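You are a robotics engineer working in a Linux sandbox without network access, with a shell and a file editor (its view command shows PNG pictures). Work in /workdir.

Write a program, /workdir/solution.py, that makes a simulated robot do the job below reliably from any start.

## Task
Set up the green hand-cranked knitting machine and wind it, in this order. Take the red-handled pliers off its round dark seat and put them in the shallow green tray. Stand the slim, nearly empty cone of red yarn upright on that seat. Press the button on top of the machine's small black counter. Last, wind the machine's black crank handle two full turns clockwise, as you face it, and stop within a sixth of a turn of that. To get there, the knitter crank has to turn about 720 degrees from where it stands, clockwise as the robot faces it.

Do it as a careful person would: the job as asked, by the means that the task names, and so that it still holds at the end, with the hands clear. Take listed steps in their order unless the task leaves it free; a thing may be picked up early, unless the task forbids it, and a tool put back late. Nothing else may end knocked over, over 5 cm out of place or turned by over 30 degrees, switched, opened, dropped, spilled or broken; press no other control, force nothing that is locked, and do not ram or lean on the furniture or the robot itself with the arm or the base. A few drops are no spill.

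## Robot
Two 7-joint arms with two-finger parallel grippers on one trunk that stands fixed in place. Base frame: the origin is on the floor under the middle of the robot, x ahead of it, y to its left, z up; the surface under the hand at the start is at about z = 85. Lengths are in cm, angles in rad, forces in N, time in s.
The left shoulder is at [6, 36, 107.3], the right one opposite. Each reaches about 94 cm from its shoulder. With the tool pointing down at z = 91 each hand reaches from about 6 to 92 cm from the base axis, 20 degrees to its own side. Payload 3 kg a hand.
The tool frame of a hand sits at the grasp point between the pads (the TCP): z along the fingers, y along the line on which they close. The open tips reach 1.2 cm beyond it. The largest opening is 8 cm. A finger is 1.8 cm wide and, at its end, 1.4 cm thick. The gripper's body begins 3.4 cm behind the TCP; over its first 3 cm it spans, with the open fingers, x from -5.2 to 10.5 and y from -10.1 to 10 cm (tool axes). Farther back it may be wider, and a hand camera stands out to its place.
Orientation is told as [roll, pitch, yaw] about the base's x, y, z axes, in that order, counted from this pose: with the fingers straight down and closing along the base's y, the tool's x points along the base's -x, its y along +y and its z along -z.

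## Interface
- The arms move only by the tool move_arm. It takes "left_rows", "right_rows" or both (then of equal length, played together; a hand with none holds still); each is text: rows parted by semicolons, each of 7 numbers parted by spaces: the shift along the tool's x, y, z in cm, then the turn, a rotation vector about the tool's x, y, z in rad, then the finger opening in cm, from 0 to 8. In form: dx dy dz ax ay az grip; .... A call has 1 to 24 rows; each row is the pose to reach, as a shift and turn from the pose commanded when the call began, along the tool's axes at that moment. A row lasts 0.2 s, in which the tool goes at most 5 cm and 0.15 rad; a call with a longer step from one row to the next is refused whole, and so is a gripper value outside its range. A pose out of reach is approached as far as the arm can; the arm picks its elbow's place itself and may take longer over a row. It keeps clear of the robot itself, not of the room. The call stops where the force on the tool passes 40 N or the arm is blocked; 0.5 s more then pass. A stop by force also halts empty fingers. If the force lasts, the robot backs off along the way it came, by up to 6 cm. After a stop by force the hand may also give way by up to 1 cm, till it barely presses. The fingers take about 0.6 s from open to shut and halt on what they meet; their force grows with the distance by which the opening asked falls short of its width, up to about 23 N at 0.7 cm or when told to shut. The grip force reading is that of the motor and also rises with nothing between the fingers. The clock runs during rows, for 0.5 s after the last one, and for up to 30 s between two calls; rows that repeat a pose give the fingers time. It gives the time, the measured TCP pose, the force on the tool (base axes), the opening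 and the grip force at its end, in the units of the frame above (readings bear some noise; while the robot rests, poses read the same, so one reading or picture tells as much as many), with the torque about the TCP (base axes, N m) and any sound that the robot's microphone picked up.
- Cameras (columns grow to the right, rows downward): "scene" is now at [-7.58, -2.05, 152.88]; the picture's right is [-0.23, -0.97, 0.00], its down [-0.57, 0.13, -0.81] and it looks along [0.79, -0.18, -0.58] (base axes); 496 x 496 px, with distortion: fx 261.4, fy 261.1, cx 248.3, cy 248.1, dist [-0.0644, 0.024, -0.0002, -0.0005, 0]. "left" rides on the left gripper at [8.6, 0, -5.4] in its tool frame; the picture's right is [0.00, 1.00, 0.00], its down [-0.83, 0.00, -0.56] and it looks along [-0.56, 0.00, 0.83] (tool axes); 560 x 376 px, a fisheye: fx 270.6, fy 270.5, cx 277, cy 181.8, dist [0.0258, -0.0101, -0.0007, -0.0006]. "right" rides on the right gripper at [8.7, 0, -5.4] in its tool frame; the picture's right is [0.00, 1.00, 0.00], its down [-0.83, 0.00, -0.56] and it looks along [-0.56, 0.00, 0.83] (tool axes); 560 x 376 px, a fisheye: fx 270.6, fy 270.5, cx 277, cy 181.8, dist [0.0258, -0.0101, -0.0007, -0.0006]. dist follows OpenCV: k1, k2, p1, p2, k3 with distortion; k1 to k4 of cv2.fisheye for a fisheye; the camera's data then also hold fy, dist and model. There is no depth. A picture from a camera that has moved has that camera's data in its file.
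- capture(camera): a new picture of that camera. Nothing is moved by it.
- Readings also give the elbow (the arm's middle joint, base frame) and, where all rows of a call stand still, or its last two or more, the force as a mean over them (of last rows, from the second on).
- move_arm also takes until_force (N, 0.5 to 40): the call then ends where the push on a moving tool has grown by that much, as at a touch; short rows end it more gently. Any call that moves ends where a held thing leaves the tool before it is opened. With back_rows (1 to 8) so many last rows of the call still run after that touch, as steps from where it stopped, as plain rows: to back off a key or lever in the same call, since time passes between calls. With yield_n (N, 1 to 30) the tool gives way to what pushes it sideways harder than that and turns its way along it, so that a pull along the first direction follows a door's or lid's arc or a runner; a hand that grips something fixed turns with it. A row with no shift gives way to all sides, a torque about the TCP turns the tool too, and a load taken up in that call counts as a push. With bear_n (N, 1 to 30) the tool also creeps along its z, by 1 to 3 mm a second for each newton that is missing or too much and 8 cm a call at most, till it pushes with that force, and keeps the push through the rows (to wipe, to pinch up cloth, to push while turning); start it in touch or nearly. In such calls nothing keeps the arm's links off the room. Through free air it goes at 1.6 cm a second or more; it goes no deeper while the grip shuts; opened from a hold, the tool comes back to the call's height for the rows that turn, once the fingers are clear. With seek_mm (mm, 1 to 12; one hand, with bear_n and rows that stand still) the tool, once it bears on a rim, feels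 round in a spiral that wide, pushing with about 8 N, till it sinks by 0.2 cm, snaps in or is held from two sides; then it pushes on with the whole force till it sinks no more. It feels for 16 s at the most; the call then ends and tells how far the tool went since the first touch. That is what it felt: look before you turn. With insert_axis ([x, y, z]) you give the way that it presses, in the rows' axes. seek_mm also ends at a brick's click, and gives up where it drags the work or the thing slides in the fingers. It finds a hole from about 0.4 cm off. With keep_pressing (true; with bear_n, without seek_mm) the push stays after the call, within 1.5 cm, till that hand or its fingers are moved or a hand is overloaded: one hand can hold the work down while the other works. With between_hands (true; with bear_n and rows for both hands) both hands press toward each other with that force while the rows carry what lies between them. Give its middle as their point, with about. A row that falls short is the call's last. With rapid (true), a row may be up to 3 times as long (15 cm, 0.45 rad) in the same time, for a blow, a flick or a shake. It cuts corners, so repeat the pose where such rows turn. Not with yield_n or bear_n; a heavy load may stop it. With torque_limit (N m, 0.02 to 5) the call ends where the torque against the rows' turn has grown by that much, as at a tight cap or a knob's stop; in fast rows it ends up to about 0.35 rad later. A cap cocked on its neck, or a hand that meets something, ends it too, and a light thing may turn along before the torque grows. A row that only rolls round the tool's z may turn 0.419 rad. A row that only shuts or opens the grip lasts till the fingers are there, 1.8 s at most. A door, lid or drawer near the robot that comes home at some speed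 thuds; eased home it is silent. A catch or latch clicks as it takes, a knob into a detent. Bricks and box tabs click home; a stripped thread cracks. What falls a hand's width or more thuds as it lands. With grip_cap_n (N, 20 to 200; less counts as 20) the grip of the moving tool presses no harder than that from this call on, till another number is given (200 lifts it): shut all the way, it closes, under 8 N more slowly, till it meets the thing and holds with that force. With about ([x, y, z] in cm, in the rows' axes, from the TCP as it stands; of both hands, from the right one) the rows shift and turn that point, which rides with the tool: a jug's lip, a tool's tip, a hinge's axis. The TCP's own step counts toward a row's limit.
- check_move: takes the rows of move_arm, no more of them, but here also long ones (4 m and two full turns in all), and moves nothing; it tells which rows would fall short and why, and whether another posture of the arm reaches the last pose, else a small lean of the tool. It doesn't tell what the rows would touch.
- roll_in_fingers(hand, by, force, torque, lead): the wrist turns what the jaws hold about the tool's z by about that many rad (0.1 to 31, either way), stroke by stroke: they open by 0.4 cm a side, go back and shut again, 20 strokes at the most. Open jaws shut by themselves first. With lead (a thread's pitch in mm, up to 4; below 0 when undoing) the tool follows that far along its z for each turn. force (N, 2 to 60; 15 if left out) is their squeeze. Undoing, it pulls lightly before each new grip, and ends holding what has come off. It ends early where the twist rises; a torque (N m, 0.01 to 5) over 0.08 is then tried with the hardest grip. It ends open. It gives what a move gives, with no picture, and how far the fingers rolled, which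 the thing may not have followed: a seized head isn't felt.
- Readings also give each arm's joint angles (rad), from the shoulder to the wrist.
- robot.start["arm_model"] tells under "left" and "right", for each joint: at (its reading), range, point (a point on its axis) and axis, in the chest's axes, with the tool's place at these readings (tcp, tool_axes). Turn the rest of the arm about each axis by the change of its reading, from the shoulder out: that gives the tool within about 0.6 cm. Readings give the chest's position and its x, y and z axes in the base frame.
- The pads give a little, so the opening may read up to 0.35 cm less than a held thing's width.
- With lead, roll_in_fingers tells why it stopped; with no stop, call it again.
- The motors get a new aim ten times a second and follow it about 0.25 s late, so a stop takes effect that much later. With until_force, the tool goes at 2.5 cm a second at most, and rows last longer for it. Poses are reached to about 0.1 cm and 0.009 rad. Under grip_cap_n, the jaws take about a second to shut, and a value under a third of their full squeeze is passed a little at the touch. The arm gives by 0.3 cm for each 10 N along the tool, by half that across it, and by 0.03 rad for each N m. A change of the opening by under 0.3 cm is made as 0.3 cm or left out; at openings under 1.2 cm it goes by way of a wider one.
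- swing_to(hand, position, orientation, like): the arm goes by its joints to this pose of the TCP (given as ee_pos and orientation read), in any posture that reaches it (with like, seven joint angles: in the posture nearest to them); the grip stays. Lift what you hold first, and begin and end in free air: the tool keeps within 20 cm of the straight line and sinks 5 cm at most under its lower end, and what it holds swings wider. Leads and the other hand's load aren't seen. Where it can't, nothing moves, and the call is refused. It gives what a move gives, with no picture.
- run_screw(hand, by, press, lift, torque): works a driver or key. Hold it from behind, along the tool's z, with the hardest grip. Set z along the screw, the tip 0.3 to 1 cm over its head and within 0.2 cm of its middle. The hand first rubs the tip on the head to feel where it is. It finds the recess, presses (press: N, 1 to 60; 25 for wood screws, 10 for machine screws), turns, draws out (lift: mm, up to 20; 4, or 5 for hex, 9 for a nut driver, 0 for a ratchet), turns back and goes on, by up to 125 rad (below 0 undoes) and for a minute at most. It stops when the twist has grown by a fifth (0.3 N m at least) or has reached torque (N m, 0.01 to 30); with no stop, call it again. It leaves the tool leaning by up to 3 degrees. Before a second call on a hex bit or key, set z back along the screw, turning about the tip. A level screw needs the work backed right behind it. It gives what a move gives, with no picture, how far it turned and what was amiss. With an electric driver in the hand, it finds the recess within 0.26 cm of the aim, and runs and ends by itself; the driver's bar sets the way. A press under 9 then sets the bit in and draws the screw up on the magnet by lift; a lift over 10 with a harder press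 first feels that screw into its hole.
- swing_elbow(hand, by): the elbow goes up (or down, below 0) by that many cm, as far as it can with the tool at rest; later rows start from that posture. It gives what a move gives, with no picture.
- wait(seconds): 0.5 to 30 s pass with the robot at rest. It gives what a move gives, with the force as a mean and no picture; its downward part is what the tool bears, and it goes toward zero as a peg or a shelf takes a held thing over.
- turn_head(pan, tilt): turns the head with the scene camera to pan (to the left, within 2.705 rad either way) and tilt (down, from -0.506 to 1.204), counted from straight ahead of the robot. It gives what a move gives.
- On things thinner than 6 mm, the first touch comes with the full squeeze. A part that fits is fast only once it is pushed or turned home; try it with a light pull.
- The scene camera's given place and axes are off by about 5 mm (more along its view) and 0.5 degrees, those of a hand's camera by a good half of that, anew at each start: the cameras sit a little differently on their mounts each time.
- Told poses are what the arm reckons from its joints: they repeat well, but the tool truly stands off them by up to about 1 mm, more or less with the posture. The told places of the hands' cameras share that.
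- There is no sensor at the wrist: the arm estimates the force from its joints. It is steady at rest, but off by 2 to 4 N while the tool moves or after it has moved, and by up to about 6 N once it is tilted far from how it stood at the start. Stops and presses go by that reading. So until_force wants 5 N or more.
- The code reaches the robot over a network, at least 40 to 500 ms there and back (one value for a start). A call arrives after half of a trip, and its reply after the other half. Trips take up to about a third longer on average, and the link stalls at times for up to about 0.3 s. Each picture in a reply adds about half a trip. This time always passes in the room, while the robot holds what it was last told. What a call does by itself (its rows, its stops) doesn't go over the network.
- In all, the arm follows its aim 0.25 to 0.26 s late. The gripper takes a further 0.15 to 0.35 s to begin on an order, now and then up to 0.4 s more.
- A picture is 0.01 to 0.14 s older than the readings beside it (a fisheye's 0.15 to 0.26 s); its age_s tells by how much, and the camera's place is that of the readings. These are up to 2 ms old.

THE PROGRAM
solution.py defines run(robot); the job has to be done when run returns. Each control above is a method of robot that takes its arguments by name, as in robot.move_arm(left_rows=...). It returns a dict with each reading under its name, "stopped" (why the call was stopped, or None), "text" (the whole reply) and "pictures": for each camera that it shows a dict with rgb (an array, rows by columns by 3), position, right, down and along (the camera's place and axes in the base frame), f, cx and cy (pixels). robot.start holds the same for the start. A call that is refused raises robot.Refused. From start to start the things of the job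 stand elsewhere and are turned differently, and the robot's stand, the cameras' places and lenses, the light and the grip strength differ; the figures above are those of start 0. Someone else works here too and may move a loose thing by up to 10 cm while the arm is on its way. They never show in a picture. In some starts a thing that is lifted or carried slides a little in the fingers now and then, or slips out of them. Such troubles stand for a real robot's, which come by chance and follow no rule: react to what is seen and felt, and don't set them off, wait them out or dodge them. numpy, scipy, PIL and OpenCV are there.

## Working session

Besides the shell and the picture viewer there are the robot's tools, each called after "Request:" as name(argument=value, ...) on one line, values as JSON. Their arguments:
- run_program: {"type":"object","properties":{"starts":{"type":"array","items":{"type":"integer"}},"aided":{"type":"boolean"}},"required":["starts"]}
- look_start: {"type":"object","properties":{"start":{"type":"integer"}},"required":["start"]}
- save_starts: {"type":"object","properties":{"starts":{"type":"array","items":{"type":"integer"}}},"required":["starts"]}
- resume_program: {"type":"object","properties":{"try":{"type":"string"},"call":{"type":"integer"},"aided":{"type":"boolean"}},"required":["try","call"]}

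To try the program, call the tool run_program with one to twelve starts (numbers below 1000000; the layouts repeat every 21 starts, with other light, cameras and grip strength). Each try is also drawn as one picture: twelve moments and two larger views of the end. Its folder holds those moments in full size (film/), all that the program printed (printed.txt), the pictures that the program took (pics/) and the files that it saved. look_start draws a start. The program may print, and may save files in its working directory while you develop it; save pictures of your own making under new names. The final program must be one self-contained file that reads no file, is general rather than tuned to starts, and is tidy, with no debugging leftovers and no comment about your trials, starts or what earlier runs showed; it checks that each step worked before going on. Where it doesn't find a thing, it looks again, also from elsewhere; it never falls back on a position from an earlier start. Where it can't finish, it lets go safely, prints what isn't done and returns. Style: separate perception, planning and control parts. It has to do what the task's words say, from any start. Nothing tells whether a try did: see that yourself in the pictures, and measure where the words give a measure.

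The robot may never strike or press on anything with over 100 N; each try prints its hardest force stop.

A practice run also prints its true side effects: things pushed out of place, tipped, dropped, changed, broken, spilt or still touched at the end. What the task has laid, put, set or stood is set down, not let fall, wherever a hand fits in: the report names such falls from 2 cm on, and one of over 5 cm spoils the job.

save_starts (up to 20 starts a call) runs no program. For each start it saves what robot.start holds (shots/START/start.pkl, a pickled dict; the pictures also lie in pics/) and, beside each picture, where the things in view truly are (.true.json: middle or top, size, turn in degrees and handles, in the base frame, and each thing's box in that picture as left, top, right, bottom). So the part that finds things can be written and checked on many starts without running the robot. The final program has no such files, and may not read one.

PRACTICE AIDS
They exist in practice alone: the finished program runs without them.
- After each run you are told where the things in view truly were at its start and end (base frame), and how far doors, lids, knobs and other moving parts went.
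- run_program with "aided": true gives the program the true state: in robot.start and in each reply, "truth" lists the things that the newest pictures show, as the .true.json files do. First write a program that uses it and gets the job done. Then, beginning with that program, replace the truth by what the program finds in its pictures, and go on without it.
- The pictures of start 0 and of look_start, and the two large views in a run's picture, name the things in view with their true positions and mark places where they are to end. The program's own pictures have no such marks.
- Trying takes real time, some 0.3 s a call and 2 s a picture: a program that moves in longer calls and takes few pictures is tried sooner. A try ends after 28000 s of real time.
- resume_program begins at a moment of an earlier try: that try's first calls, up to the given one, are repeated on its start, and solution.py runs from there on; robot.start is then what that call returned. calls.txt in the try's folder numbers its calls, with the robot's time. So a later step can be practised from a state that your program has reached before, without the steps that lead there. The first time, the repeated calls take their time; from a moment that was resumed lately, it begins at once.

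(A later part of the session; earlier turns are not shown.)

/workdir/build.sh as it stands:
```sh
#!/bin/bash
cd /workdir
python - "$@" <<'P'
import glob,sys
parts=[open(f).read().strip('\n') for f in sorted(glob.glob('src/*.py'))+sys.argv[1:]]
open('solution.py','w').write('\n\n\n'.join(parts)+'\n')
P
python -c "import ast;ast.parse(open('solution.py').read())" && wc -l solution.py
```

```bash
cd /workdir && sed -n 470,870p src/c_plan.py
```

```text
            local = pose.local(points)
            gap = np.minimum(gap, outside(*np.maximum(low - local, local - high).T))
        for foot, low, high, radius in self.drums:
            x, y, z = (points - foot).T
            gap = np.minimum(gap, outside(np.hypot(x, y) - radius, np.maximum(low - z, z - high)))
        for a, b, radius in self.rods:
            t = np.clip((points - a) @ (b - a) / ((b - a) @ (b - a)), 0, 1)
            gap = np.minimum(gap, np.linalg.norm(points - a - t[:, None] * (b - a), axis=1) - radius)
        for body in self.bodies:
            near = (np.abs(points - body[:, :3].mean(0)) < np.ptp(body[:, :3], axis=0) + 16).all(1)
            if near.any():
                gap[near] = np.minimum(gap[near], (cdist(points[near], body[:, :3]) - body[:, 3]).min(1))
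        return (gap.reshape(shape) - spheres[..., 3]).min(-1)


class Planner:
    """Plans for one arm, from the posture it is in. Later attempts at a step vary their choices."""

    def __init__(self, arm, posture, scene, other_arm, attempt=0):
        self.arm, self.posture, self.scene, self.other_arm = arm, posture, scene, other_arm
        self.random, self.variety = np.random.default_rng(attempt), 0.3 * (attempt % 10)

    def room(self, *without):
        return Room(self.scene, self.other_arm, without)

    def outward(self, point):
        return bearing(point - self.arm.shoulder)

    def self_clearance(self, q):
        """Gap between the wrist or hand and the robot's own arm base, upper arm and head post."""
        links = self.arm.links(q)
        ends = carried(np.array([(0, 0, -4, 11), (0, 0, -22, 10)]), *links[-1])
        base = np.hypot(*np.moveaxis(ends[..., :2] - self.arm.shoulder[:2], -1, 0))
        base = np.hypot(base, np.maximum(ends[..., 2] - self.arm.shoulder[2], 0)) - 12
        upper = np.linalg.norm(ends[..., :3] - (links[2][0] + 16 * links[2][1][..., 2])[..., None, :], axis=-1) - 9
        limbs = self.arm.spheres(q, HAND_SPHERES[-12:])
        post = np.hypot(limbs[..., 0] + 8, limbs[..., 1]) - limbs[..., 3] - 10
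        return np.minimum((np.minimum(base, upper) - ends[..., 3]).min(-1), post.min(-1))

    def best_start(self, room, path, starts=None, least_gap=2.0):
        """Cost and posture in which to begin a path so that the arm can follow it freely, or None."""
        if starts is None:
            starts = self.arm.postures(path[0])
            if not len(starts) or not len(self.arm.postures(path[-1])):
                return None
            starts = starts[room.clearance(self.arm.spheres(starts)) > 2]
            starts = starts[np.argsort(self.posture_cost(starts))[:60]]
            starts = starts[::max(1, len(starts) // 20)]
        if not len(starts):
            return None
        trail, good = self.arm.follow(starts, path)
        if not good.any():
            return None
        trail = trail[::-2][::-1, good]
        gap = np.minimum(room.clearance(self.arm.spheres(trail)), self.self_clearance(trail) + least_gap).min(0)
        cost = (self.posture_cost(starts[good]) + 0.3 * np.maximum(7 - gap, 0)
                + 4 * np.maximum(0.4 - self.arm.slack(trail).min(0), 0) + self.variety * self.random.random())
        cost[gap < least_gap] = np.inf
        return (cost.min(), starts[good][cost.argmin()]) if np.isfinite(cost.min()) else None

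    def can_follow(self, path, *without):
        """Whether the arm gets along a path from its present posture."""
        return self.best_start(self.room(*without), path, self.posture[None], 1.0) is not None

    def posture_cost(self, q):
        """Low for postures near the present one with the elbow up."""
        elbow = self.arm.links(q)[3][0][..., 2] - self.arm.shoulder[2]
        return (0.25 * np.abs(q - self.posture) @ JOINT_COST + 0.03 * np.maximum(15 - elbow, 0)
                + 0.3 * np.maximum(np.abs(q[..., [0, 2, 4]]) - 1.3, 0).sum(-1))

    def hand_fits(self, room, path, gap, body=0.3, fingers=0.05):
        return (room.clearance(along(path, HAND_SPHERES)).min() > body
                and room.clearance(along(path, finger_spheres(gap))).min() > fingers)

    def withdrawn(self, q, inward, up):
        """A posture with its hand drawn toward the shoulder and lifted, if the arm can do that."""
        tool = self.arm.tool(q)
        way = up * Z - inward * turn(2, self.outward(tool.p)) @ X
        trail, good = self.arm.follow(q[None], line(tool, tool.moved(way), 4.0))
        return trail[-1, 0] if good[0] else q

    def swing(self, goal, gap, load=None, without=()):
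        """Postures that lead to a goal by straight joint moves through free air, or None."""
        room, start = self.room(*without), self.posture
        extra = np.vstack([HAND_SPHERES, finger_spheres(gap)] + ([] if load is None else [load]))

        def margin(q):
            hand = self.arm.links(q)[-1][0]
            in_bounds = np.minimum(hand - WORK_SPACE[0], WORK_SPACE[1] - hand).min(-1)
            gaps = room.clearance(self.arm.spheres(q, extra)), self.self_clearance(q) + 4, in_bounds
            return np.minimum.reduce(gaps)

        ends = np.array([start, goal])
        wanted = 3.5 - 2 * self.variety
        at_ends = np.minimum(margin(ends) - 0.7, wanted)

        def free(a, b):
            q = np.linspace(a, b, int(np.abs(b - a).max() / 0.04) + 2)
            away = np.abs(q[:, None] - ends).max(-1)
            return (margin(q) > np.minimum((at_ends + 6 * away).min(1), wanted)).all()

        if free(start, goal):
            return [goal]
        options = []
        for inward, up in ((8, 10), (18, 18)):
            near = [self.withdrawn(q, inward, up) for q in ends]
            far = [self.withdrawn(q, 8, 14) for q in near]
            options += [near[1:], near[:1], near, [far[1], near[1]], [near[0], far[0]]]
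        for count, spread in ((1, 0.2), (1, 0.5), (2, 0.3), (2, 0.8)):
            batch = []
            for _ in range(60):
                shares = np.sort(self.random.random(count))[:, None]
                vias = start + shares * (goal - start) + self.random.normal(0, spread, (count, 7))
                vias[:, 1] -= self.random.random(count) * 0.9 * np.sign(vias[:, 1] + 0.8)
                batch.append(list(np.clip(vias, self.arm.low + 0.15, self.arm.high - 0.15)))
            options += sorted(batch, key=lambda v: (np.abs(np.diff([start, *v, goal], axis=0)) @ JOINT_COST).sum())
        for vias in options:
            stops = [start, *vias, goal]
            if (margin(np.array(stops))[1:-1] > wanted).all() and all(free(a, b) for a, b in zip(stops, stops[1:])):
                return stops[1:]
        return None

    def viewpoints(self, target, distance):
        """(cost, posture) pairs from which the hand's camera has a free view of a point, best first."""
        room, found = self.room(), []
        for side, slant, over in itertools.product((0, -0.6, 0.6, -1.3, 1.3), (0.2, 0.45, 0.7, 0.95), (True, False)):
            sight = turn(2, self.outward(target) + side) @ turn(1, -slant) @ -Z
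            axes = aimed(self.outward(target) + side, slant + (0.72 if over else -0.72), over)
            eye = target - distance * sight
            pose = Pose(eye - axes @ CAMERA_PLACE, axes)
            if (self.hand_fits(room, [pose], OPEN, 5, 5)
                    and room.clearance(beads(eye, target - 11 * sight, 8, 3.5)) > 0
                    and (start := self.best_start(room, [pose]))):
                found.append((start[0] + 1.5 * slant + 0.4 * abs(side), start[1]))
        return sorted(found, key=lambda option: option[0])

    def visit(self, cargo, tool, gap, room, spare=0.05):
        """Cost and posture for coming at a tool pose from its standoff, or None."""
        path = cargo.approach(tool)
        if not len(self.arm.postures(tool)) or not self.hand_fits(room, path, gap, fingers=spare):
            return None
        return self.best_start(room, path)

    def lip_gap(self, tool, load):
        """How far a thing that lies beside the tray is from the lip, which it could catch as it is lifted."""
        places = self.scene.tray.local(tool(load[:, :3]))
        beyond = (np.abs(places[:, :2]) - TRAY_OUTER).max(1)
        beside = (places[:, 2] < TRAY_RIM - 0.3) & (beyond.min() > -1.2)
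        return (beyond - load[:, 3])[beside].min(initial=np.inf)

    def unhooking(self, room, start, grip):
        """A short free path that draws a thing well away from that lip, barely off the bench; empty if it is."""
        load, lying = grip.load, start * grip.hold.inverse()

        def cost(end):
            return 5 * max(2.0 - self.lip_gap(end, load), 0) + end.distance(start) + 6 * end.angle(start)

        if staying := cost(start):
            ends = [Pose(start.p + shift, turn(2, twist) @ start.R)
                    for shift in rings([(0.4, way) for way in range(1, 6)], count=16) for twist in (0, 0.4, -0.4)]
            for end in sorted((end for end in ends if cost(end) < staying), key=cost):
                path = [*line(start, end, 0.5, 0.05), end]
                if self.comes_free(room, lying, grip, path) and self.hand_fits(room, path, grip.width, 0.1, -0.2):
                    return path
        return []

    def carries(self, cargo, grip, start, end):
        """Ways to carry a thing from one tool pose to another, low and short ones first.

        Each is three legs: up, across, down. Ways that pass the standing cone closely come last.
        """
        room, cone = self.room(cargo.name), self.scene.cone
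        load = np.vstack([grip.load, finger_spheres(grip.release)])
        freeing = self.unhooking(room, start, grip)
        start = freeing[-1] if freeing else start
        rising = start.R @ end.R.T @ Z
        righting = unit(np.cross(rising, Z)) * np.arccos(np.clip(rising[2], -1, 1))
        spin = rotvec(end.R @ (rotation(righting) @ start.R).T)[2]
        middle = (start.p + end.p) / 2
        inward = unit((self.arm.shoulder - middle) * (1, 1, 0))
        vias = [middle] + [middle + reach * turn(2, angle) @ inward
                           for reach in (8, 16, 26) for angle in np.arange(0, 6.2, np.pi / 4)]
        options = []
        for via, angle in itertools.product(vias, (spin, spin - np.copysign(2 * np.pi, spin))):
            if abs(angle) > 4.4:
                continue
            length = np.linalg.norm(via - start.p) + np.linalg.norm(end.p - via)
            shares = np.linspace(0, 1, int(max(length / 2.0, (abs(angle) + np.linalg.norm(righting)) / 0.09)) + 2)
            axes = turn(2, shares * angle) @ rotation(shares[:, None] * righting) @ start.R
            bend = (0, np.clip(np.linalg.norm(via - start.p) / max(length, 1e-3), 0.01, 0.99), 1)
            places = np.column_stack([np.interp(shares, bend, c) for c in zip(start.p, via, end.p)])
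            hanging = carried(load, np.zeros_like(places), axes)
            places[:, 2] = room.floor + SEAT_TOP + grip.sag - (hanging[..., 2] - hanging[..., 3]).min(1)
            swept = carried(np.vstack([load, HAND_SPHERES]), places, axes)
            berth = np.inf if cargo is CONE else np.hypot(*(swept[..., :2] - cone(8 * Z)[:2]).T).min()
            options += [(length + 6 * height + 10 * abs(angle) + 4 * np.clip(10 - berth, 0, 5),
                         places + height * Z, axes) for height in cargo.heights]
        for _, places, axes in sorted(options, key=lambda option: option[0]):
            if (room.clearance(carried(load, places, axes)).min() < 1.0
                    or room.clearance(carried(HAND_SPHERES, places, axes)).min() < 1.5):
                continue
            across = [Pose(p, R) for p, R in zip(places, axes)]
            up, down = freeing + line(start, across[0], 1.5), line(across[-1], end, 1.5)
            if room.clearance(along(up + down, HAND_SPHERES)).min() > 0.2:
                yield up, across[1:], down

    def landings(self, cargo, grip, start):
        """(cost, tool pose, posture) in which a grip can set a thing down at one of its goals, best first."""
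        room, found = self.room(cargo.name), []
        for cost, goal in cargo.goals(self.scene, grip):
            tool = goal * grip.hold
            if visit := self.visit(cargo, tool, grip.release, room):
                found.append((cost + visit[0] + 0.3 * start.angle(tool), tool, visit[1]))
        return sorted(found, key=lambda landing: landing[0])

    def picks(self, cargo, spare, count=25):
        """The best (cost, posture, grip) for taking a thing; room beside the fingers counts."""
        pose, room, free_room, found = getattr(self.scene, cargo.name), self.room(), self.room(cargo.name), []
        costs, grips = zip(*cargo.grips(self.scene))
        fingers = np.vstack([along([pose * grip.reach], finger_spheres(grip.opening)) for grip in grips])
        costs = np.array(costs) + 8 * np.maximum(0.75 - room.clearance(fingers + (0, 0, 0.6, 0)), 0)
        costs[room.clearance(fingers) < spare] = np.inf
        for i in np.argsort(costs):
            if np.isinf(costs[i]) or (len(found) >= count and costs[i] > min(pick[0] for pick in found)):
                break
            grip, tool = grips[i], pose * grips[i].reach
            if (free_room.clearance(along([tool], grip.stroke))[0] > spare
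                    and (visit := self.visit(cargo, tool, grip.opening, room, spare))):
                found.append((costs[i] + visit[0], visit[1], grip))
        return sorted(found, key=lambda pick: pick[0])[:count]

    def transfer(self, cargo, spare=0.05):
        """The best pick from which a thing can be brought to a goal: (cost, posture, grip), or None.

        The fingers keep some room to spare; with less than none they may brush what lies beside it.
        """
        pose, free_room = getattr(self.scene, cargo.name), self.room(cargo.name)
        by_swing, tries = None, 0
        for cost, posture, grip in self.picks(cargo, spare):
            tool = pose * grip.reach
            for end_cost, end, _ in self.landings(cargo, grip, tool)[:4]:
                by_swing = by_swing or (cost + end_cost + 5, posture, grip)
                for up, across, down in itertools.islice(self.carries(cargo, grip, tool, end), 0, 12, 4):
                    if start := self.best_start(free_room, cargo.approach(tool) + up + across + down):
                        return cost + end_cost, start[1], grip
                    tries += 1
            if tries > 40:
                break
        return by_swing

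    def delivery(self, cargo, grip, start):
        """The way from the present pose to a goal with the thing in hand, as its three legs, or None."""
        for _, end, _ in self.landings(cargo, grip, start)[:8]:
            for up, across, down in itertools.islice(self.carries(cargo, grip, start, end), 16):
                if self.can_follow(up + across + down, cargo.name):
                    return up, across, down
        return None

    def shift(self, cargo):
        """Move a thing to where it can be picked: (cost, posture, grip, path in the tool's axes), or None.

        It is slid there, unless it is propped up on something; then it is lifted.
        """
        pose, room, free_room = getattr(self.scene, cargo.name), self.room(), self.room(cargo.name)
        pinches = cargo.pinches(self.scene, self.arm.shoulder)
        for cost, grip in sorted(pinches, key=lambda option: option[0] + self.variety * self.random.random()):
            pinch, load = pose * grip.reach, grip.load
            play = gap_between(replace(grip, hold=grip.reach).load, finger_spheres(grip.opening))
            if (gap_between(load, HAND_SPHERES) < 0.15 or (play < 0.3 and not grip.rakes)
                    or not self.hand_fits(room, [pinch], grip.opening)
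                    or free_room.clearance(along([pinch], grip.stroke))[0] < 0 or not len(self.arm.postures(pinch))):
                continue
            approach = cargo.approach(pinch, 1.0)
            if not (self.comes_free(free_room, pose, grip, [pinch]) and self.hand_fits(room, approach, grip.opening)
                    and self.best_start(free_room, approach)):
                continue
            lift = (TRAY_RIM + 1.5 + grip.sag) * cargo.propped(self.scene) * Z
            for end in self.shift_ends(cargo, pinch, grip, free_room):
                up = line(pinch, pinch.moved(lift), 1.0) if lift.any() else []
                way = up + line(pinch.moved(lift), end.moved(lift), 1.0, 0.06)
                whole = [pinch, *way, end.moved(0.4 * lift)]
                if (self.comes_free(free_room, pose, grip, whole) and self.hand_fits(free_room, whole, grip.opening)
                        and (start := self.best_start(free_room, approach + way))):
                    return cost + start[0], start[1], grip, [pinch.inverse() * pose for pose in way]
        return None

    @staticmethod
    def comes_free(room, pose, grip, path):
        """Whether a thing that is pinched where it lies and taken along a path only draws away from what is near."""
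        course = [tool * grip.hold.inverse() for tool in path]
        gaps = room.clearance(along([pose, *line(pose, course[0]), *course], grip.shape) + (0, 0, 1.0, 0.9))
        return (gaps > np.minimum(np.maximum.accumulate(gaps), 0) - 0.1).all()

    def shift_ends(self, cargo, pinch, grip, room):
        """Tool poses that leave a pinched thing clearly easier to take, and well on the bench, best first."""
        def hardship(tool):
            pose = tool * grip.hold.inverse()
            overhang = FRONT_STRIP_X - self.scene.machine.local(pose(grip.shape[:, :3]))[:, 0].min()
            return cargo.hardship(pose, self.scene, self.arm.shoulder, room) + 0.5 * max(overhang, 0)

        if grip.rakes:
            ends, bar = [pinch.moved(-pull * turn(2, bearing(pinch.R[:, 2]) + swerve) @ X)
                         for pull in (12.5, 10, 7, 4) for swerve in (0, -0.25, 0.25, -0.5, 0.5)], np.inf
        else:
            axes, bar = cargo.righting(self.scene) @ pinch.R, hardship(pinch) - cargo.least_gain(self.scene)
            ends = [Pose(pinch.p - pull * turn(2, self.outward(pinch.p) + swerve) @ X, turn(2, twist) @ axes)
                    for pull in cargo.pulls(self.scene) for swerve in np.arange(-3, 3.1, 0.5)
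                    for twist in (0, 0.35, -0.35, 0.7, -0.7)]
        options = [(hardship(end) + 0.5 * end.angle(pinch), end) for end in ends]
        return [end for cost, end in sorted(options, key=lambda option: option[0]) if cost < bar][:40]

    def press(self, button):
        """The shut fingers over the button: (cost, posture, pose with their tip on it), or None."""
        room, options = self.room("button"), []
        for heading, pitch, over in itertools.product(np.arange(-3, 3.2, 0.5), (0, 0.15, 0.3, 0.45), (True, False)):
            axes = aimed(self.outward(button) + heading, pitch, over)
            low_edge = -np.sign(axes[2, 0]) * min(4 * pitch, 0.7)
            tool = Pose(button - axes @ (low_edge, 0, FINGER_REACH), axes)
            path = [tool.moved(9 * Z), *line(tool.moved(9 * Z), tool)]
            spare = room.clearance(along(path, HAND_SPHERES)).min()
            if spare > 1.5 and (start := self.best_start(room, path)):
                options.append((start[0] + 4 * pitch + 0.5 * max(3.5 - spare, 0), start[1], tool))
        return min(options, key=lambda option: option[0], default=None)

    def winding(self, angle, span):
        """How to hold the hand for winding on from an angle: (cost, posture, fork), or None."""
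        room, options = self.room("crank"), []
        holds = [(3 * abs(droop - 0.3) + 3 * abs(swivel), droop, swivel)
                 for droop in (0.2, 0.35, 0.5, 0.62) for swivel in (0, -0.2, 0.2, -0.4, 0.4)]
        for cost, droop, swivel in sorted(holds):
            if options and min(option[0] for option in options) < cost + 1.5:
                break
            fork = Fork(self.scene.machine, droop, swivel)
            path = [fork.waiting(angle), *fork.entry(angle)]
            for start, end in fork.strokes(angle, angle + span):
                path += fork.reset(path[-1], start, end) + fork.stroke(start, end)
            path += fork.exit(path[-1])
            if self.hand_fits(room, path, Fork.GAP, 1.3, 1.3) and (start := self.best_start(room, path)):
                options.append((cost + start[0], start[1], fork))
        return min(options, key=lambda option: option[0], default=None)


@dataclass(frozen=True)
class Fork:
    """The open fingers round the crank's handle.

    The handle does not spin on its pin, so it is held loosely and the hand rolls with it, one pad
    always pushing square on. Twice a turn, with the handle at one side, the hand rolls back.
    """
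    machine: Pose
    droop: float
    swivel: float
    GAP, DEPTH = 6.0, 1.7

    def at(self, angle, roll=0.0):
        """The tool centred on the handle."""
        axes = aimed(self.swivel, np.pi / 2 - self.droop, True) @ turn(2, roll)
        return self.machine * Pose(handle_point(angle, HANDLE_END + self.DEPTH), axes)

    def pushing(self, angle, roll):
        """The tool with its trailing pad against the handle."""
        tool = self.at(angle, roll)
        ahead = tool.R[:, 1] * np.sign(tool.R[:, 1] @ self.machine.R @ (0, np.cos(angle), np.sin(angle)))
        slope = ahead @ self.machine.R[:, 0]
        upright_share = np.sqrt(1 - slope ** 2)
        bulk = max(self.DEPTH * slope + HANDLE_RADIUS * upright_share,
                   (HANDLE_RADIUS - FINGER_REACH * slope) / upright_share)
        return tool.moved((self.GAP / 2 - bulk) * ahead)

    def waiting(self, angle):
        return self.at(angle).moved(self.machine.R @ (-5.5, 0, 3))

    def entry(self, angle):
        return line(self.waiting(angle), self.at(angle), 1.0)

    def exit(self, tool):
        angle = crank_angle(self.machine.local(tool.p))
        return line(tool, self.at(angle)) + line(self.at(angle), self.waiting(angle))

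    @staticmethod
    def strokes(angle, goal):
        sides = np.pi * (np.arange(np.floor(angle / np.pi), goal / np.pi + 1) + 0.5)
        stops = [angle, *sides[(sides > angle + 0.4) & (sides < goal - 0.4)], goal]
        return list(zip(stops, stops[1:]))

    @staticmethod
    def level_angle(start, end):
        """The angle of a stroke at which the camera is on top."""
        return np.pi * np.round((start + end) / 2 / np.pi)

    def reset(self, tool, start, end):
        """Roll back round the resting handle, to where a stroke begins."""
        level, ready = self.at(start), self.at(start, start - self.level_angle(start, end))
        return line(tool, level, turn_step=0.13) + line(level, ready, turn_step=0.13)

    def stroke(self, start, end):
        """Push the handle from one angle to another, then centre the fingers on it again."""
        level = self.level_angle(start, end)
        angles = np.linspace(start, end, int((end - start) / 0.11) + 2)
        path = [self.pushing(angle, angle - level) for angle in (start, *angles, end)]
        return path + line(path[-1], self.at(end, end - level), 1.0)
```

```bash
cd /workdir && cat src/d_control.py
```

```text
# =============================================================================
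# Control: readings, pictures and elementary moves
# =============================================================================

class Unfinished(Exception):
    """A step that cannot be done."""


class Body:
    """The robot, with its latest readings."""
    MOST_ROWS = 24

    def __init__(self, robot):
        self.robot, self.state = robot, robot.start
        self.arms = {hand: Arm(hand, robot.start["arm_model"][hand], robot.start["chest position"])
                     for hand in HANDS}
        self.opening = {hand: float(np.clip(round(self.gap(hand), 1), 0, OPEN)) for hand in HANDS}

    def tool(self, hand):
        axes = Rotation.from_euler("xyz", self.state[hand + "_orientation"]).as_matrix()
        return Pose(self.state[hand + "_ee_pos"], axes @ FINGERS_DOWN)

    def posture(self, hand):
        return np.array(self.state[hand + "_joint angles"])

    def gap(self, hand):
        return self.state[hand + "_finger_gap"]

    def force(self, hand):
        return np.array(self.state[hand + "_wrist_force"])

    def held_width(self, hand):
        """The width of what the shut fingers hold, once they press on it; about zero if they are empty."""
        for _ in range(3):
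            if self.state[hand + "_finger_force"] < 8:
                self.state = self.robot.wait(seconds=0.6)
        return self.gap(hand)

    def look(self, hand):
        return View(self.robot.capture(camera=hand)["pictures"][hand], self.tool(hand), self.gap(hand))

    def look_round(self, pan, tilt):
        self.state = self.robot.turn_head(pan=float(pan), tilt=float(tilt))
        return View(self.robot.capture(camera="scene")["pictures"]["scene"])

    def follow(self, hand, path, **options):
        """Move the tool through poses, one a row; tells whether nothing stopped it."""
        path = list(path)
        while path:
            origin = self.tool(hand)
            path = line(origin, path[0], 4.5, 0.14) + path[1:]
            poses, path = path[:self.MOST_ROWS], path[self.MOST_ROWS:]
            rows = [(*origin.local(pose.p), *rotvec(origin.R.T @ pose.R), self.opening[hand]) for pose in poses]
            if not self._play(hand, rows, **options):
                return False
        return True

    def reach(self, hand, pose, step=2.0, **options):
        return self.follow(hand, line(self.tool(hand), pose, step), **options)

    def set_fingers(self, hand, opening):
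        if opening != self.opening[hand]:
            self.opening[hand] = opening
            self._play(hand, [(0, 0, 0, 0, 0, 0, opening)] * 2)

    def close_on(self, hand, width):
        """Shut the fingers on a thing of about this width, slowly, so that it can settle between them."""
        openings = np.arange(self.opening[hand], width - 0.4, -0.35)
        self._play(hand, [(0, 0, 0, 0, 0, 0, opening) for opening in openings])
        self.set_fingers(hand, 0.0)

    def lower(self, hand, pose):
        """Bring what the hand holds down to a pose or a little beyond, till it rests on something."""
        self.reach(hand, pose.moved(0.8 * Z), 1.0, until_force=7)
        lowest, height = pose.moved(-1.5 * Z), np.inf
        while lowest.p[2] + 0.2 < self.tool(hand).p[2] < height - 0.15:
            height = self.tool(hand).p[2]
            self.reach(hand, lowest, 0.1, until_force=5)

    def push_down(self, hand, depth, most_force):
        """Press down in small steps, to the stop after a click; tells whether there was a click."""
        rest, clicked = self.force(hand), False
        step = (*self.tool(hand).R.T @ (-0.2 * Z), 0, 0, 0, self.opening[hand])
        for _ in range(round(depth / 0.2)):
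            self._play(hand, [step])
            clicked |= "click" in str(self.state.get("heard"))
            if self.force(hand)[2] - rest[2] > (10 if clicked else most_force):
                break
        return clicked

    def _play(self, hand, rows, **options):
        text = "; ".join(" ".join(f"{value:.4f}" for value in row) for row in rows)
        self.state = self.robot.move_arm(**{hand + "_rows": text}, **options)
        return not self.state["stopped"]

    def swing(self, hand, postures):
        """Go by the joints through postures, in short hops; tells whether the arm got there."""
        for goal in postures:
            start = self.posture(hand)
            hops = int(np.abs(goal - start)[:6].max() / 0.9) + 1
            for share in np.arange(1, hops + 1) / hops:
                posture = start + share * (goal - start)
                tool = self.arms[hand].tool(posture)
                try:
                    self.state = self.robot.swing_to(
                        hand=hand, position=tool.p.tolist(), like=posture.tolist(),
                        orientation=Rotation.from_matrix(tool.R @ FINGERS_DOWN).as_euler("xyz").tolist())
                except self.robot.Refused:
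                    continue
                if self.state["stopped"]:
                    return False
            if self.tool(hand).distance(self.arms[hand].tool(goal)) > 3:
                return False
        return True


class Mover:
    """Takes the arms from place to place; while one works, the other is parked."""

    def __init__(self, body, scene):
        self.body, self.scene = body, scene

    def planner(self, hand, attempt=0):
        other_arm = self.body.arms[OTHER[hand]].spheres(PARKED, HAND_SPHERES)
        return Planner(self.body.arms[hand], self.body.posture(hand), self.scene, other_arm, attempt)

    def best_plan(self, plan_with, attempt):
        """The cheaper of the two arms' plans as (hand, *plan), without its cost; or None."""
        plans = [(plan[0], hand, *plan[1:]) for hand in HANDS if (plan := plan_with(self.planner(hand, attempt)))]
        return min(plans, key=lambda plan: plan[0])[1:] if plans else None

    def fold_arms(self):
        """Park both arms before anything is known of the bench: first inward, then aside."""
        for hand in HANDS:
            folded = self.body.posture(hand)
            folded[1::2] = PARKED[1::2]
            self.body.swing(hand, [folded, PARKED])

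    def park(self, hand):
        return np.abs(self.body.posture(hand) - PARKED).max() < 0.35 or self.travel(hand, PARKED)

    def go(self, hand, posture):
        return self.park(OTHER[hand]) and self.travel(hand, posture)

    def travel(self, hand, posture, load=None, without=()):
        for attempt in range(3):
            stops = self.planner(hand, attempt).swing(posture, self.body.opening[hand], load, without)
            if stops and self.body.swing(hand, stops):
                return True
            self.rise(hand, 6)
        return False

    def rise(self, hand, height):
        """Lift the hand, straight up or up and back, whichever is freer."""
        tool, room = self.body.tool(hand), self.planner(hand).room()
        ways = [line(tool, tool.backed(back).moved(height * Z)) for back in (0, height / 2)]
        self.body.follow(hand, max(ways, key=lambda way: min(room.clearance(along(way, HAND_SPHERES)).min(), 1.0)))
```

```bash
cd /workdir && cat dev/y.py && cat dev/dbg.py | head -80 && ./build.sh dev/dbg.py dev/y.py
```

```text
def run(robot):
    job = Job(_Spy(robot)); scene, body = job.scene, job.body
    h = job.handle
    def handle(cargo, hand, posture, grip, way=None):
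        t = scene.pliers * grip.reach
        print('@go', hand[0], 'rake' if grip.rakes else 'shift' if way else 'carry', f'x{grip.hold.p[0]:.1f} sk{np.degrees(grip.hold.angle(grip.reach)):.0f} t{np.degrees(np.arccos(-t.R[2,2])):.0f} r{np.degrees(np.arcsin(t.R[2,1])):.0f} sp{scene.spread:.2f}', _TRUE['pliers'])
        return h(cargo, hand, posture, grip, way)
    job.handle = handle
    job.prepare(); job.bring(PLIERS)
    print('@end', _TRUE['pliers'])


# ---- development only ----
import time as _time
np.set_printoptions(precision=2, suppress=True, linewidth=200)
import builtins as _b
_log = open('log.txt', 'w'); _TRUE = {}
def print(*a):
    _b.print(*a, file=_log, flush=True)
    t = ' '.join(map(str, a))
    if t.startswith('Stopped') or t.startswith('@'): _b.print(t[:160], end=' | ')
    elif 'REFUSED' in t: _b.print('REFUSED', end=' | ')
    elif 'STOP' in t and 'as much as was asked' not in t: _b.print(t.split()[0], 'LOST' if 'left the tool' in t else t[t.index('STOP'):][:90], end=' | ')
    elif t.split()[0] in ('hoist', 'rise') or (t.split()[0] in ('grasp', 'carry') and 'False' in t): _b.print('!' + t.split()[0], end=' ')
class _Spy:
    def __init__(s, r): s.r, s.start, s.Refused, s.n, s.hand, s.last = r, r.start, r.Refused, 0, 'left', _TRUE
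    def __getattr__(s, name):
        f = getattr(s.r, name)
        def call(**kw):
            try: t = f(**kw)
            except s.Refused as e:
                print('   REFUSED', name, str(e)[:200], kw.get('position'), kw.get('like')); raise
            s.n += 1
            h = kw.get('hand') or ('left' if 'left_rows' in kw else 'right' if 'right_rows' in kw else s.hand); s.hand = h
            if name == 'capture':
                print(f'   #{s.n} capture', kw['camera'])
                for x in t.get('truth', []):
                    if x['name'] in ('pliers', 'nearly empty cone', 'passed sample tray') and 'centre' in x and s.last.get(x['name']) != (v := (x['centre'], x.get('yaw'), x.get('tilt'))):
                        s.last[x['name']] = v; print('      true', x['name'], *v)
            else:
                rows = kw.get(h + '_rows', '')
                print(f"   #{s.n} {name} {h[0]} n={rows.count(';') + 1} t={t['time']} p={t[h + '_ee_pos']} o={t[h + '_orientation']} F={t[h + '_wrist_force']} gap={t[h + '_finger_gap']}/{t[h + '_finger_force']}"
                      + (f" q={np.array(t[h + '_joint angles'])} d={np.abs(np.array(t[h + '_joint angles']) - kw['like']).max():.2f}" if name == 'swing_to' else '')
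                      + (f" STOP {t['stopped']}" if t['stopped'] else '')
                      + ''.join(f' {k}={v}' for k, v in t.items() if 'sound' in k or 'heard' in k))
            return t
        return call
_run = run
def run(robot): _run(_Spy(robot))
def _wrap(cls, name, show=lambda s, r: r):
    f = getattr(cls, name)
    def g(*a, **k):
        t = _time.process_time(); r = f(*a, **k)
        print(f'{name}', *[x if isinstance(x, (str, int, float)) else getattr(x, 'name', '') for x in a[1:]], '->', show(a[0], r), f'({_time.process_time() - t:.1f}s)')
        return r
    setattr(cls, name, g)
def _ps(p): return None if p is None else f'{p.p} rpy {np.degrees(Rotation.from_matrix(p.R).as_euler("xyz")).round()}'
def _cs(c): return f'mid {c(8.7 * Z)} tilt {np.degrees(np.arccos(min(c.R[2, 2], 1))):.0f} to {np.degrees(bearing(c.R[:, 2])):.0f}'
def _gs(x): return f'grip {x.hold.p} op {x.opening:.1f} w {x.width:.1f}' if isinstance(x, Grip) else (x.droop, x.swivel) if isinstance(x, Fork) else type(x).__name__
_spot = Lookout.spot
def _sp(s, name, *a):
    b = getattr(s.scene, name); r = _spot(s, name, *a); p = getattr(s.scene, name)
    print('spot', name, r, None if p is b else _cs(p) if name == 'cone' else _ps(p), f'spread {s.scene.spread:.2f}' if name == 'pliers' else ''); return r
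Lookout.spot = _sp
_wrap(Lookout, 'refine_machine', lambda s, r: (r, _ps(s.scene.machine)))
_wrap(Lookout, 'crank', lambda s, r: (r, round(float(np.degrees(s.scene.crank)))))
_wrap(Lookout, 'search')
_wrap(Mover, 'best_plan', lambda s, r: r and (r[0], r[1], [_gs(x) for x in r[2:]]))
for _n in ('grasp', 'hoist', 'let_go', 'press_button', 'wind', 'check', 'land_pliers'): _wrap(Job, _n)
_wrap(Job, 'convey_cone', lambda s, r: r[0])
_wrap(Job, 'carry', lambda s, r: r[0])
_wrap(Mover, 'rise')
_fb = find_button
def find_button(v, m):
    r = _fb(v, m); print('button', r, m(BUTTON)); return r
_fh = find_held_cone
def find_held_cone(v, g):
    r = _fh(v, g); print('held cone', r and _cs(r), 'assumed', _cs(g)); return r
_wrap(Lookout, 'tray_unmoved')
2280 solution.py
```

Request:
run_program(starts=[3,18,1,16,20], aided=true)

```text
start 3: the program ran to its end; ended at 120 s after 63 calls; force stops 0; side effects: none; picture: runs/053_start3/film.png
truly, at the start (base frame, cm): pliers middle [96.8, 25.1, 87.9], turned 90.0 degrees; passed sample tray top [73.0, 48.8, 85.4], turned -179.0 degrees; nearly empty cone middle [63.8, 3.4, 93.7], turned 28.0 degrees; knitter supply seat top [96.0, 25.0, 87.1], turned -90.0 degrees; knitter zero button middle [84.0, 11.5, 91.6], slid to -0.0 (shut 0.0, open 0.4); knitter crank middle [77.8, -2.0, 99.0], turned to 0.0 degrees (shut 0.0, open 360.0); wax ring middle [54.0, 3.5, 85.8], turned 90.0 degrees; knitter cam ring middle [97.0, -2.1, 110.3], turned to 0.0 degrees (shut 0.0, open 360.0); passed sample tray middle [73.0, 48.8, 86.7], turned -179.0 degrees
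truly, at the end (base frame, cm): pliers middle [73.1, 50.6, 86.2], turned 151.0 degrees; passed sample tray top [73.0, 48.8, 85.4], turned -179.0 degrees; nearly empty cone middle [63.8, 3.4, 93.7], turned 28.0 degrees; knitter supply seat top [96.0, 25.0, 87.1], turned -90.0 degrees; knitter zero button middle [84.0, 11.5, 91.6], slid to -0.0 (shut 0.0, open 0.4); knitter crank middle [77.8, -2.0, 99.0], turned to 0.0 degrees (shut 0.0, open 360.0); passed sample tray middle [73.0, 48.8, 86.7], turned -179.0 degrees; hand winder crank middle [71.7, 75.5, 90.2], turned to 0.0 degrees (shut 0.0, open 360.0)
truly, parts that move: knitter zero button slides from 0 (shut) to 4 (open) mm: -0 at the start, -0 to -0 on the way, -0 at the end; knitter crank turns from 0 (shut) to 360 (open) degrees: 0 at the start, 0 to 0 on the way, 0 at the end; knitter cam ring turns from 0 (shut) to 360 (open) degrees: 0 at the start, 0 to 0 on the way, 0 at the end; guides drawer slides from 0 (shut) to 360 (open) mm: 0 at the start, 0 to 0 on the way, 0 at the end; hand winder crank turns from 0 (shut) to 360 (open) degrees: 0 at the start, 0 to 0 on the way, 0 at the end; hand winder platter turns from 0 (shut) to 360 (open) degrees: 0 at the start, 0 to 0 on the way, 0 at the end
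@go l rake x-2.0 sk0 t40 r0 sp0.00 ([96.8, 25.1, 87.9], 90.0, 1) | @go l shift x5.0 sk27 t15 r-3 sp0.48 ([88.9, 29.7, 87.9], 89.0, 7) | @go l carry x0.2 sk0 t0 r0 sp0.19 ([85.2, 30.9, 87.6], 135.0, 6) | @end ([73.1, 50.6, 86.2], 151.0, 1) |

start 18: the program ran to its end; ended at 86 s after 48 calls; force stops 0; side effects: none; picture: runs/053_start18/film.png
truly, at the start (base frame, cm): pliers middle [87.4, 0.6, 87.9], turned -97.0 degrees; passed sample tray top [48.0, 26.7, 85.4], turned -163.0 degrees; nearly empty cone middle [60.3, 0.1, 93.7], turned 169.0 degrees; knitter supply seat top [86.0, 0.0, 87.1], turned -90.0 degrees; knitter zero button middle [74.0, -13.5, 91.6], slid to -0.0 (shut 0.0, open 0.4); knitter crank middle [67.8, -27.0, 99.0], turned to 0.0 degrees (shut 0.0, open 360.0); passed sample tray middle [48.0, 26.7, 86.7], turned -163.0 degrees; wax ring middle [44.0, -20.5, 85.8], turned 90.0 degrees; knitter cam ring middle [87.0, -27.1, 110.3], turned to 0.0 degrees (shut 0.0, open 360.0)
truly, at the end (base frame, cm): pliers middle [46.9, 26.2, 86.2], turned -138.0 degrees; passed sample tray top [48.0, 26.7, 85.4], turned -163.0 degrees; nearly empty cone middle [60.3, 0.1, 93.7], turned 169.0 degrees; knitter supply seat top [86.0, 0.0, 87.1], turned -90.0 degrees; knitter zero button middle [74.0, -13.5, 91.6], slid to -0.0 (shut 0.0, open 0.4); passed sample tray middle [48.0, 26.7, 86.7], turned -163.0 degrees; hand winder crank middle [61.7, 50.5, 90.2], turned to 0.0 degrees (shut 0.0, open 360.0); hand winder platter middle [73.0, 50.5, 98.7], turned to 0.0 degrees (shut 0.0, open 360.0)
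truly, parts that move: knitter zero button slides from 0 (shut) to 4 (open) mm: -0 at the start, -0 to -0 on the way, -0 at the end; knitter crank turns from 0 (shut) to 360 (open) degrees: 0 at the start, 0 to 0 on the way, 0 at the end; knitter cam ring turns from 0 (shut) to 360 (open) degrees: 0 at the start, 0 to 0 on the way, 0 at the end; hand winder platter turns from 0 (shut) to 360 (open) degrees: 0 at the start, 0 to 0 on the way, 0 at the end; hand winder crank turns from 0 (shut) to 360 (open) degrees: 0 at the start, 0 to 0 on the way, 0 at the end; guides drawer slides from 0 (shut) to 360 (open) mm: 0 at the start, 0 to 0 on the way, 0 at the end
@go l rake x-2.0 sk0 t45 r0 sp0.01 ([87.4, 0.6, 87.9], -97.0, 1) | @go r carry x0.3 sk0 t12 r-0 sp0.49 ([77.3, 4.8, 87.4], -100.0, 7) | @end ([46.9, 26.2, 86.2], -138.0, 1) |

start 1: the program ran to its end; ended at 99 s after 47 calls; force stops 0; side effects: none; picture: runs/053_start1/film.png
truly, at the start (base frame, cm): pliers middle [92.3, 9.8, 87.9], turned -138.0 degrees; passed sample tray top [71.8, 32.0, 85.4], turned -88.0 degrees; nearly empty cone middle [58.5, -5.0, 93.7], turned -87.0 degrees; knitter supply seat top [91.0, 10.0, 87.1], turned -90.0 degrees; knitter zero button middle [79.0, -3.5, 91.6], slid to -0.0 (shut 0.0, open 0.4); knitter crank middle [72.8, -17.0, 99.0], turned to 0.0 degrees (shut 0.0, open 360.0); knitter cam ring middle [92.0, -17.2, 110.3], turned to 0.0 degrees (shut 0.0, open 360.0); wax ring middle [49.0, 3.2, 85.8], turned 90.0 degrees; passed sample tray middle [71.8, 32.0, 86.7], turned -88.0 degrees
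truly, at the end (base frame, cm): pliers middle [71.1, 31.8, 86.2], turned -89.0 degrees; passed sample tray top [71.8, 32.0, 85.4], turned -88.0 degrees; nearly empty cone middle [58.5, -5.0, 93.7], turned -87.0 degrees; knitter supply seat top [91.0, 10.0, 87.1], turned -90.0 degrees; knitter zero button middle [79.0, -3.5, 91.6], slid to -0.0 (shut 0.0, open 0.4); knitter crank middle [72.8, -17.0, 99.0], turned to 0.0 degrees (shut 0.0, open 360.0); passed sample tray middle [71.8, 32.0, 86.7], turned -88.0 degrees; hand winder crank middle [66.7, 60.5, 90.2], turned to 0.0 degrees (shut 0.0, open 360.0); wax ring middle [49.0, 3.2, 85.8], turned 90.0 degrees; guides drawer middle [59.2, -5.0, 70.7], slid to 0.0 (shut 0.0, open 36.0)
truly, parts that move: knitter zero button slides from 0 (shut) to 4 (open) mm: -0 at the start, -0 to -0 on the way, -0 at the end; knitter crank turns from 0 (shut) to 360 (open) degrees: 0 at the start, 0 to 0 on the way, 0 at the end; knitter cam ring turns from 0 (shut) to 360 (open) degrees: 0 at the start, 0 to 0 on the way, 0 at the end; guides drawer slides from 0 (shut) to 360 (open) mm: 0 at the start, 0 to 0 on the way, 0 at the end; hand winder platter turns from 0 (shut) to 360 (open) degrees: 0 at the start, 0 to 0 on the way, 0 at the end; hand winder crank turns from 0 (shut) to 360 (open) degrees: 0 at the start, 0 to 0 on the way, 0 at the end
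@go l shift x5.2 sk27 t35 r0 sp0.00 ([92.3, 9.8, 87.9], -138.0, 1) | @go l carry x0.6 sk0 t36 r0 sp0.00 ([89.2, 13.6, 87.9], -163.0, 1) | @end ([71.1, 31.8, 86.2], -89.0, 1) |

start 16: the program ran to its end; ended at 88 s after 47 calls; force stops 0; side effects: none; picture: runs/053_start16/film.png
truly, at the start (base frame, cm): pliers middle [86.8, -4.9, 87.9], turned 90.0 degrees; passed sample tray top [53.7, 26.3, 85.4], turned 96.0 degrees; nearly empty cone middle [56.7, -13.9, 93.7], turned 72.0 degrees; knitter supply seat top [86.0, -5.0, 87.1], turned -90.0 degrees; knitter zero button middle [74.0, -18.5, 91.6], slid to -0.0 (shut 0.0, open 0.4); knitter crank middle [67.8, -32.0, 99.0], turned to 0.0 degrees (shut 0.0, open 360.0); knitter cam ring middle [87.0, -32.1, 110.3], turned to 0.0 degrees (shut 0.0, open 360.0); wax ring middle [44.0, -6.4, 85.8], turned 90.0 degrees; passed sample tray middle [53.7, 26.3, 86.7], turned 96.0 degrees
truly, at the end (base frame, cm): pliers middle [52.6, 26.3, 86.2], turned -83.0 degrees; passed sample tray top [53.7, 26.3, 85.4], turned 96.0 degrees; nearly empty cone middle [56.7, -13.9, 93.7], turned 72.0 degrees; knitter supply seat top [86.0, -5.0, 87.1], turned -90.0 degrees; knitter zero button middle [74.0, -18.5, 91.6], slid to -0.0 (shut 0.0, open 0.4); knitter crank middle [67.8, -32.0, 99.0], turned to 0.0 degrees (shut 0.0, open 360.0); passed sample tray middle [53.7, 26.3, 86.7], turned 96.0 degrees; hand winder crank middle [61.7, 45.5, 90.2], turned to 0.0 degrees (shut 0.0, open 360.0); hand winder platter middle [73.0, 45.5, 98.7], turned to 0.0 degrees (shut 0.0, open 360.0); wax ring middle [44.0, -6.4, 85.8], turned 90.0 degrees
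truly, parts that move: knitter zero button slides from 0 (shut) to 4 (open) mm: -0 at the start, -0 to -0 on the way, -0 at the end; knitter crank turns from 0 (shut) to 360 (open) degrees: 0 at the start, 0 to 0 on the way, 0 at the end; knitter cam ring turns from 0 (shut) to 360 (open) degrees: 0 at the start, 0 to 0 on the way, 0 at the end; hand winder crank turns from 0 (shut) to 360 (open) degrees: 0 at the start, 0 to 0 on the way, 0 at the end; guides drawer slides from 0 (shut) to 360 (open) mm: 0 at the start, 0 to 0 on the way, 0 at the end; hand winder platter turns from 0 (shut) to 360 (open) degrees: 0 at the start, 0 to 0 on the way, 0 at the end
@go l shift x5.2 sk27 t35 r0 sp0.01 ([86.8, -4.9, 87.9], 90.0, 1) | @go l carry x0.5 sk0 t24 r0 sp0.00 ([84.2, -0.3, 87.9], 136.0, 1) | @end ([52.6, 26.3, 86.2], -83.0, 1) |

start 20: the program ran to its end; ended at 112 s after 51 calls; force stops 0; side effects: none; picture: runs/053_start20/film.png
truly, at the start (base frame, cm): pliers middle [85.1, 1.8, 87.9], turned -99.0 degrees; passed sample tray top [59.7, 15.2, 85.4], turned -4.0 degrees; nearly empty cone middle [66.4, -13.9, 93.7], turned -36.0 degrees; knitter supply seat top [86.0, 0.0, 87.1], turned -90.0 degrees; knitter zero button middle [74.0, -13.5, 91.6], slid to -0.0 (shut 0.0, open 0.4); knitter crank middle [67.8, -27.0, 99.0], turned to 0.0 degrees (shut 0.0, open 360.0); knitter cam ring middle [87.0, -27.2, 110.3], turned to 0.0 degrees (shut 0.0, open 360.0); passed sample tray middle [59.7, 15.2, 86.7], turned -4.0 degrees; wax ring middle [44.0, -13.5, 85.8], turned 90.0 degrees
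truly, at the end (base frame, cm): pliers middle [59.6, 13.4, 86.2], turned -31.0 degrees; passed sample tray top [59.7, 15.2, 85.4], turned -4.0 degrees; nearly empty cone middle [66.4, -13.9, 93.7], turned -36.0 degrees; knitter supply seat top [86.0, 0.0, 87.1], turned -90.0 degrees; knitter zero button middle [74.0, -13.5, 91.6], slid to -0.0 (shut 0.0, open 0.4); knitter crank middle [67.8, -27.0, 99.0], turned to 0.0 degrees (shut 0.0, open 360.0); passed sample tray middle [59.7, 15.2, 86.7], turned -4.0 degrees; wax ring middle [44.0, -13.5, 85.8], turned 90.0 degrees; hand winder crank middle [61.7, 50.5, 90.2], turned to 0.0 degrees (shut 0.0, open 360.0); hand winder platter middle [73.0, 50.5, 98.7], turned to 0.0 degrees (shut 0.0, open 360.0); guides drawer middle [54.2, -15.0, 70.7], slid to 0.0 (shut 0.0, open 36.0)
truly, parts that move: knitter zero button slides from 0 (shut) to 4 (open) mm: -0 at the start, -0 to -0 on the way, -0 at the end; knitter crank turns from 0 (shut) to 360 (open) degrees: 0 at the start, 0 to 0 on the way, 0 at the end; knitter cam ring turns from 0 (shut) to 360 (open) degrees: 0 at the start, 0 to 0 on the way, 0 at the end; guides drawer slides from 0 (shut) to 360 (open) mm: 0 at the start, 0 to 0 on the way, 0 at the end; hand winder platter turns from 0 (shut) to 360 (open) degrees: 0 at the start, 0 to 0 on the way, 0 at the end; hand winder crank turns from 0 (shut) to 360 (open) degrees: 0 at the start, 0 to 0 on the way, 0 at the end
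@go l shift x4.4 sk27 t35 r-3 sp0.01 ([85.1, 1.8, 87.9], -99.0, 1) | @go l carry x0.1 sk0 t12 r0 sp0.00 ([80.0, 3.4, 87.9], -54.0, 3) | @end ([59.6, 13.4, 86.2], -31.0, 1) |
```

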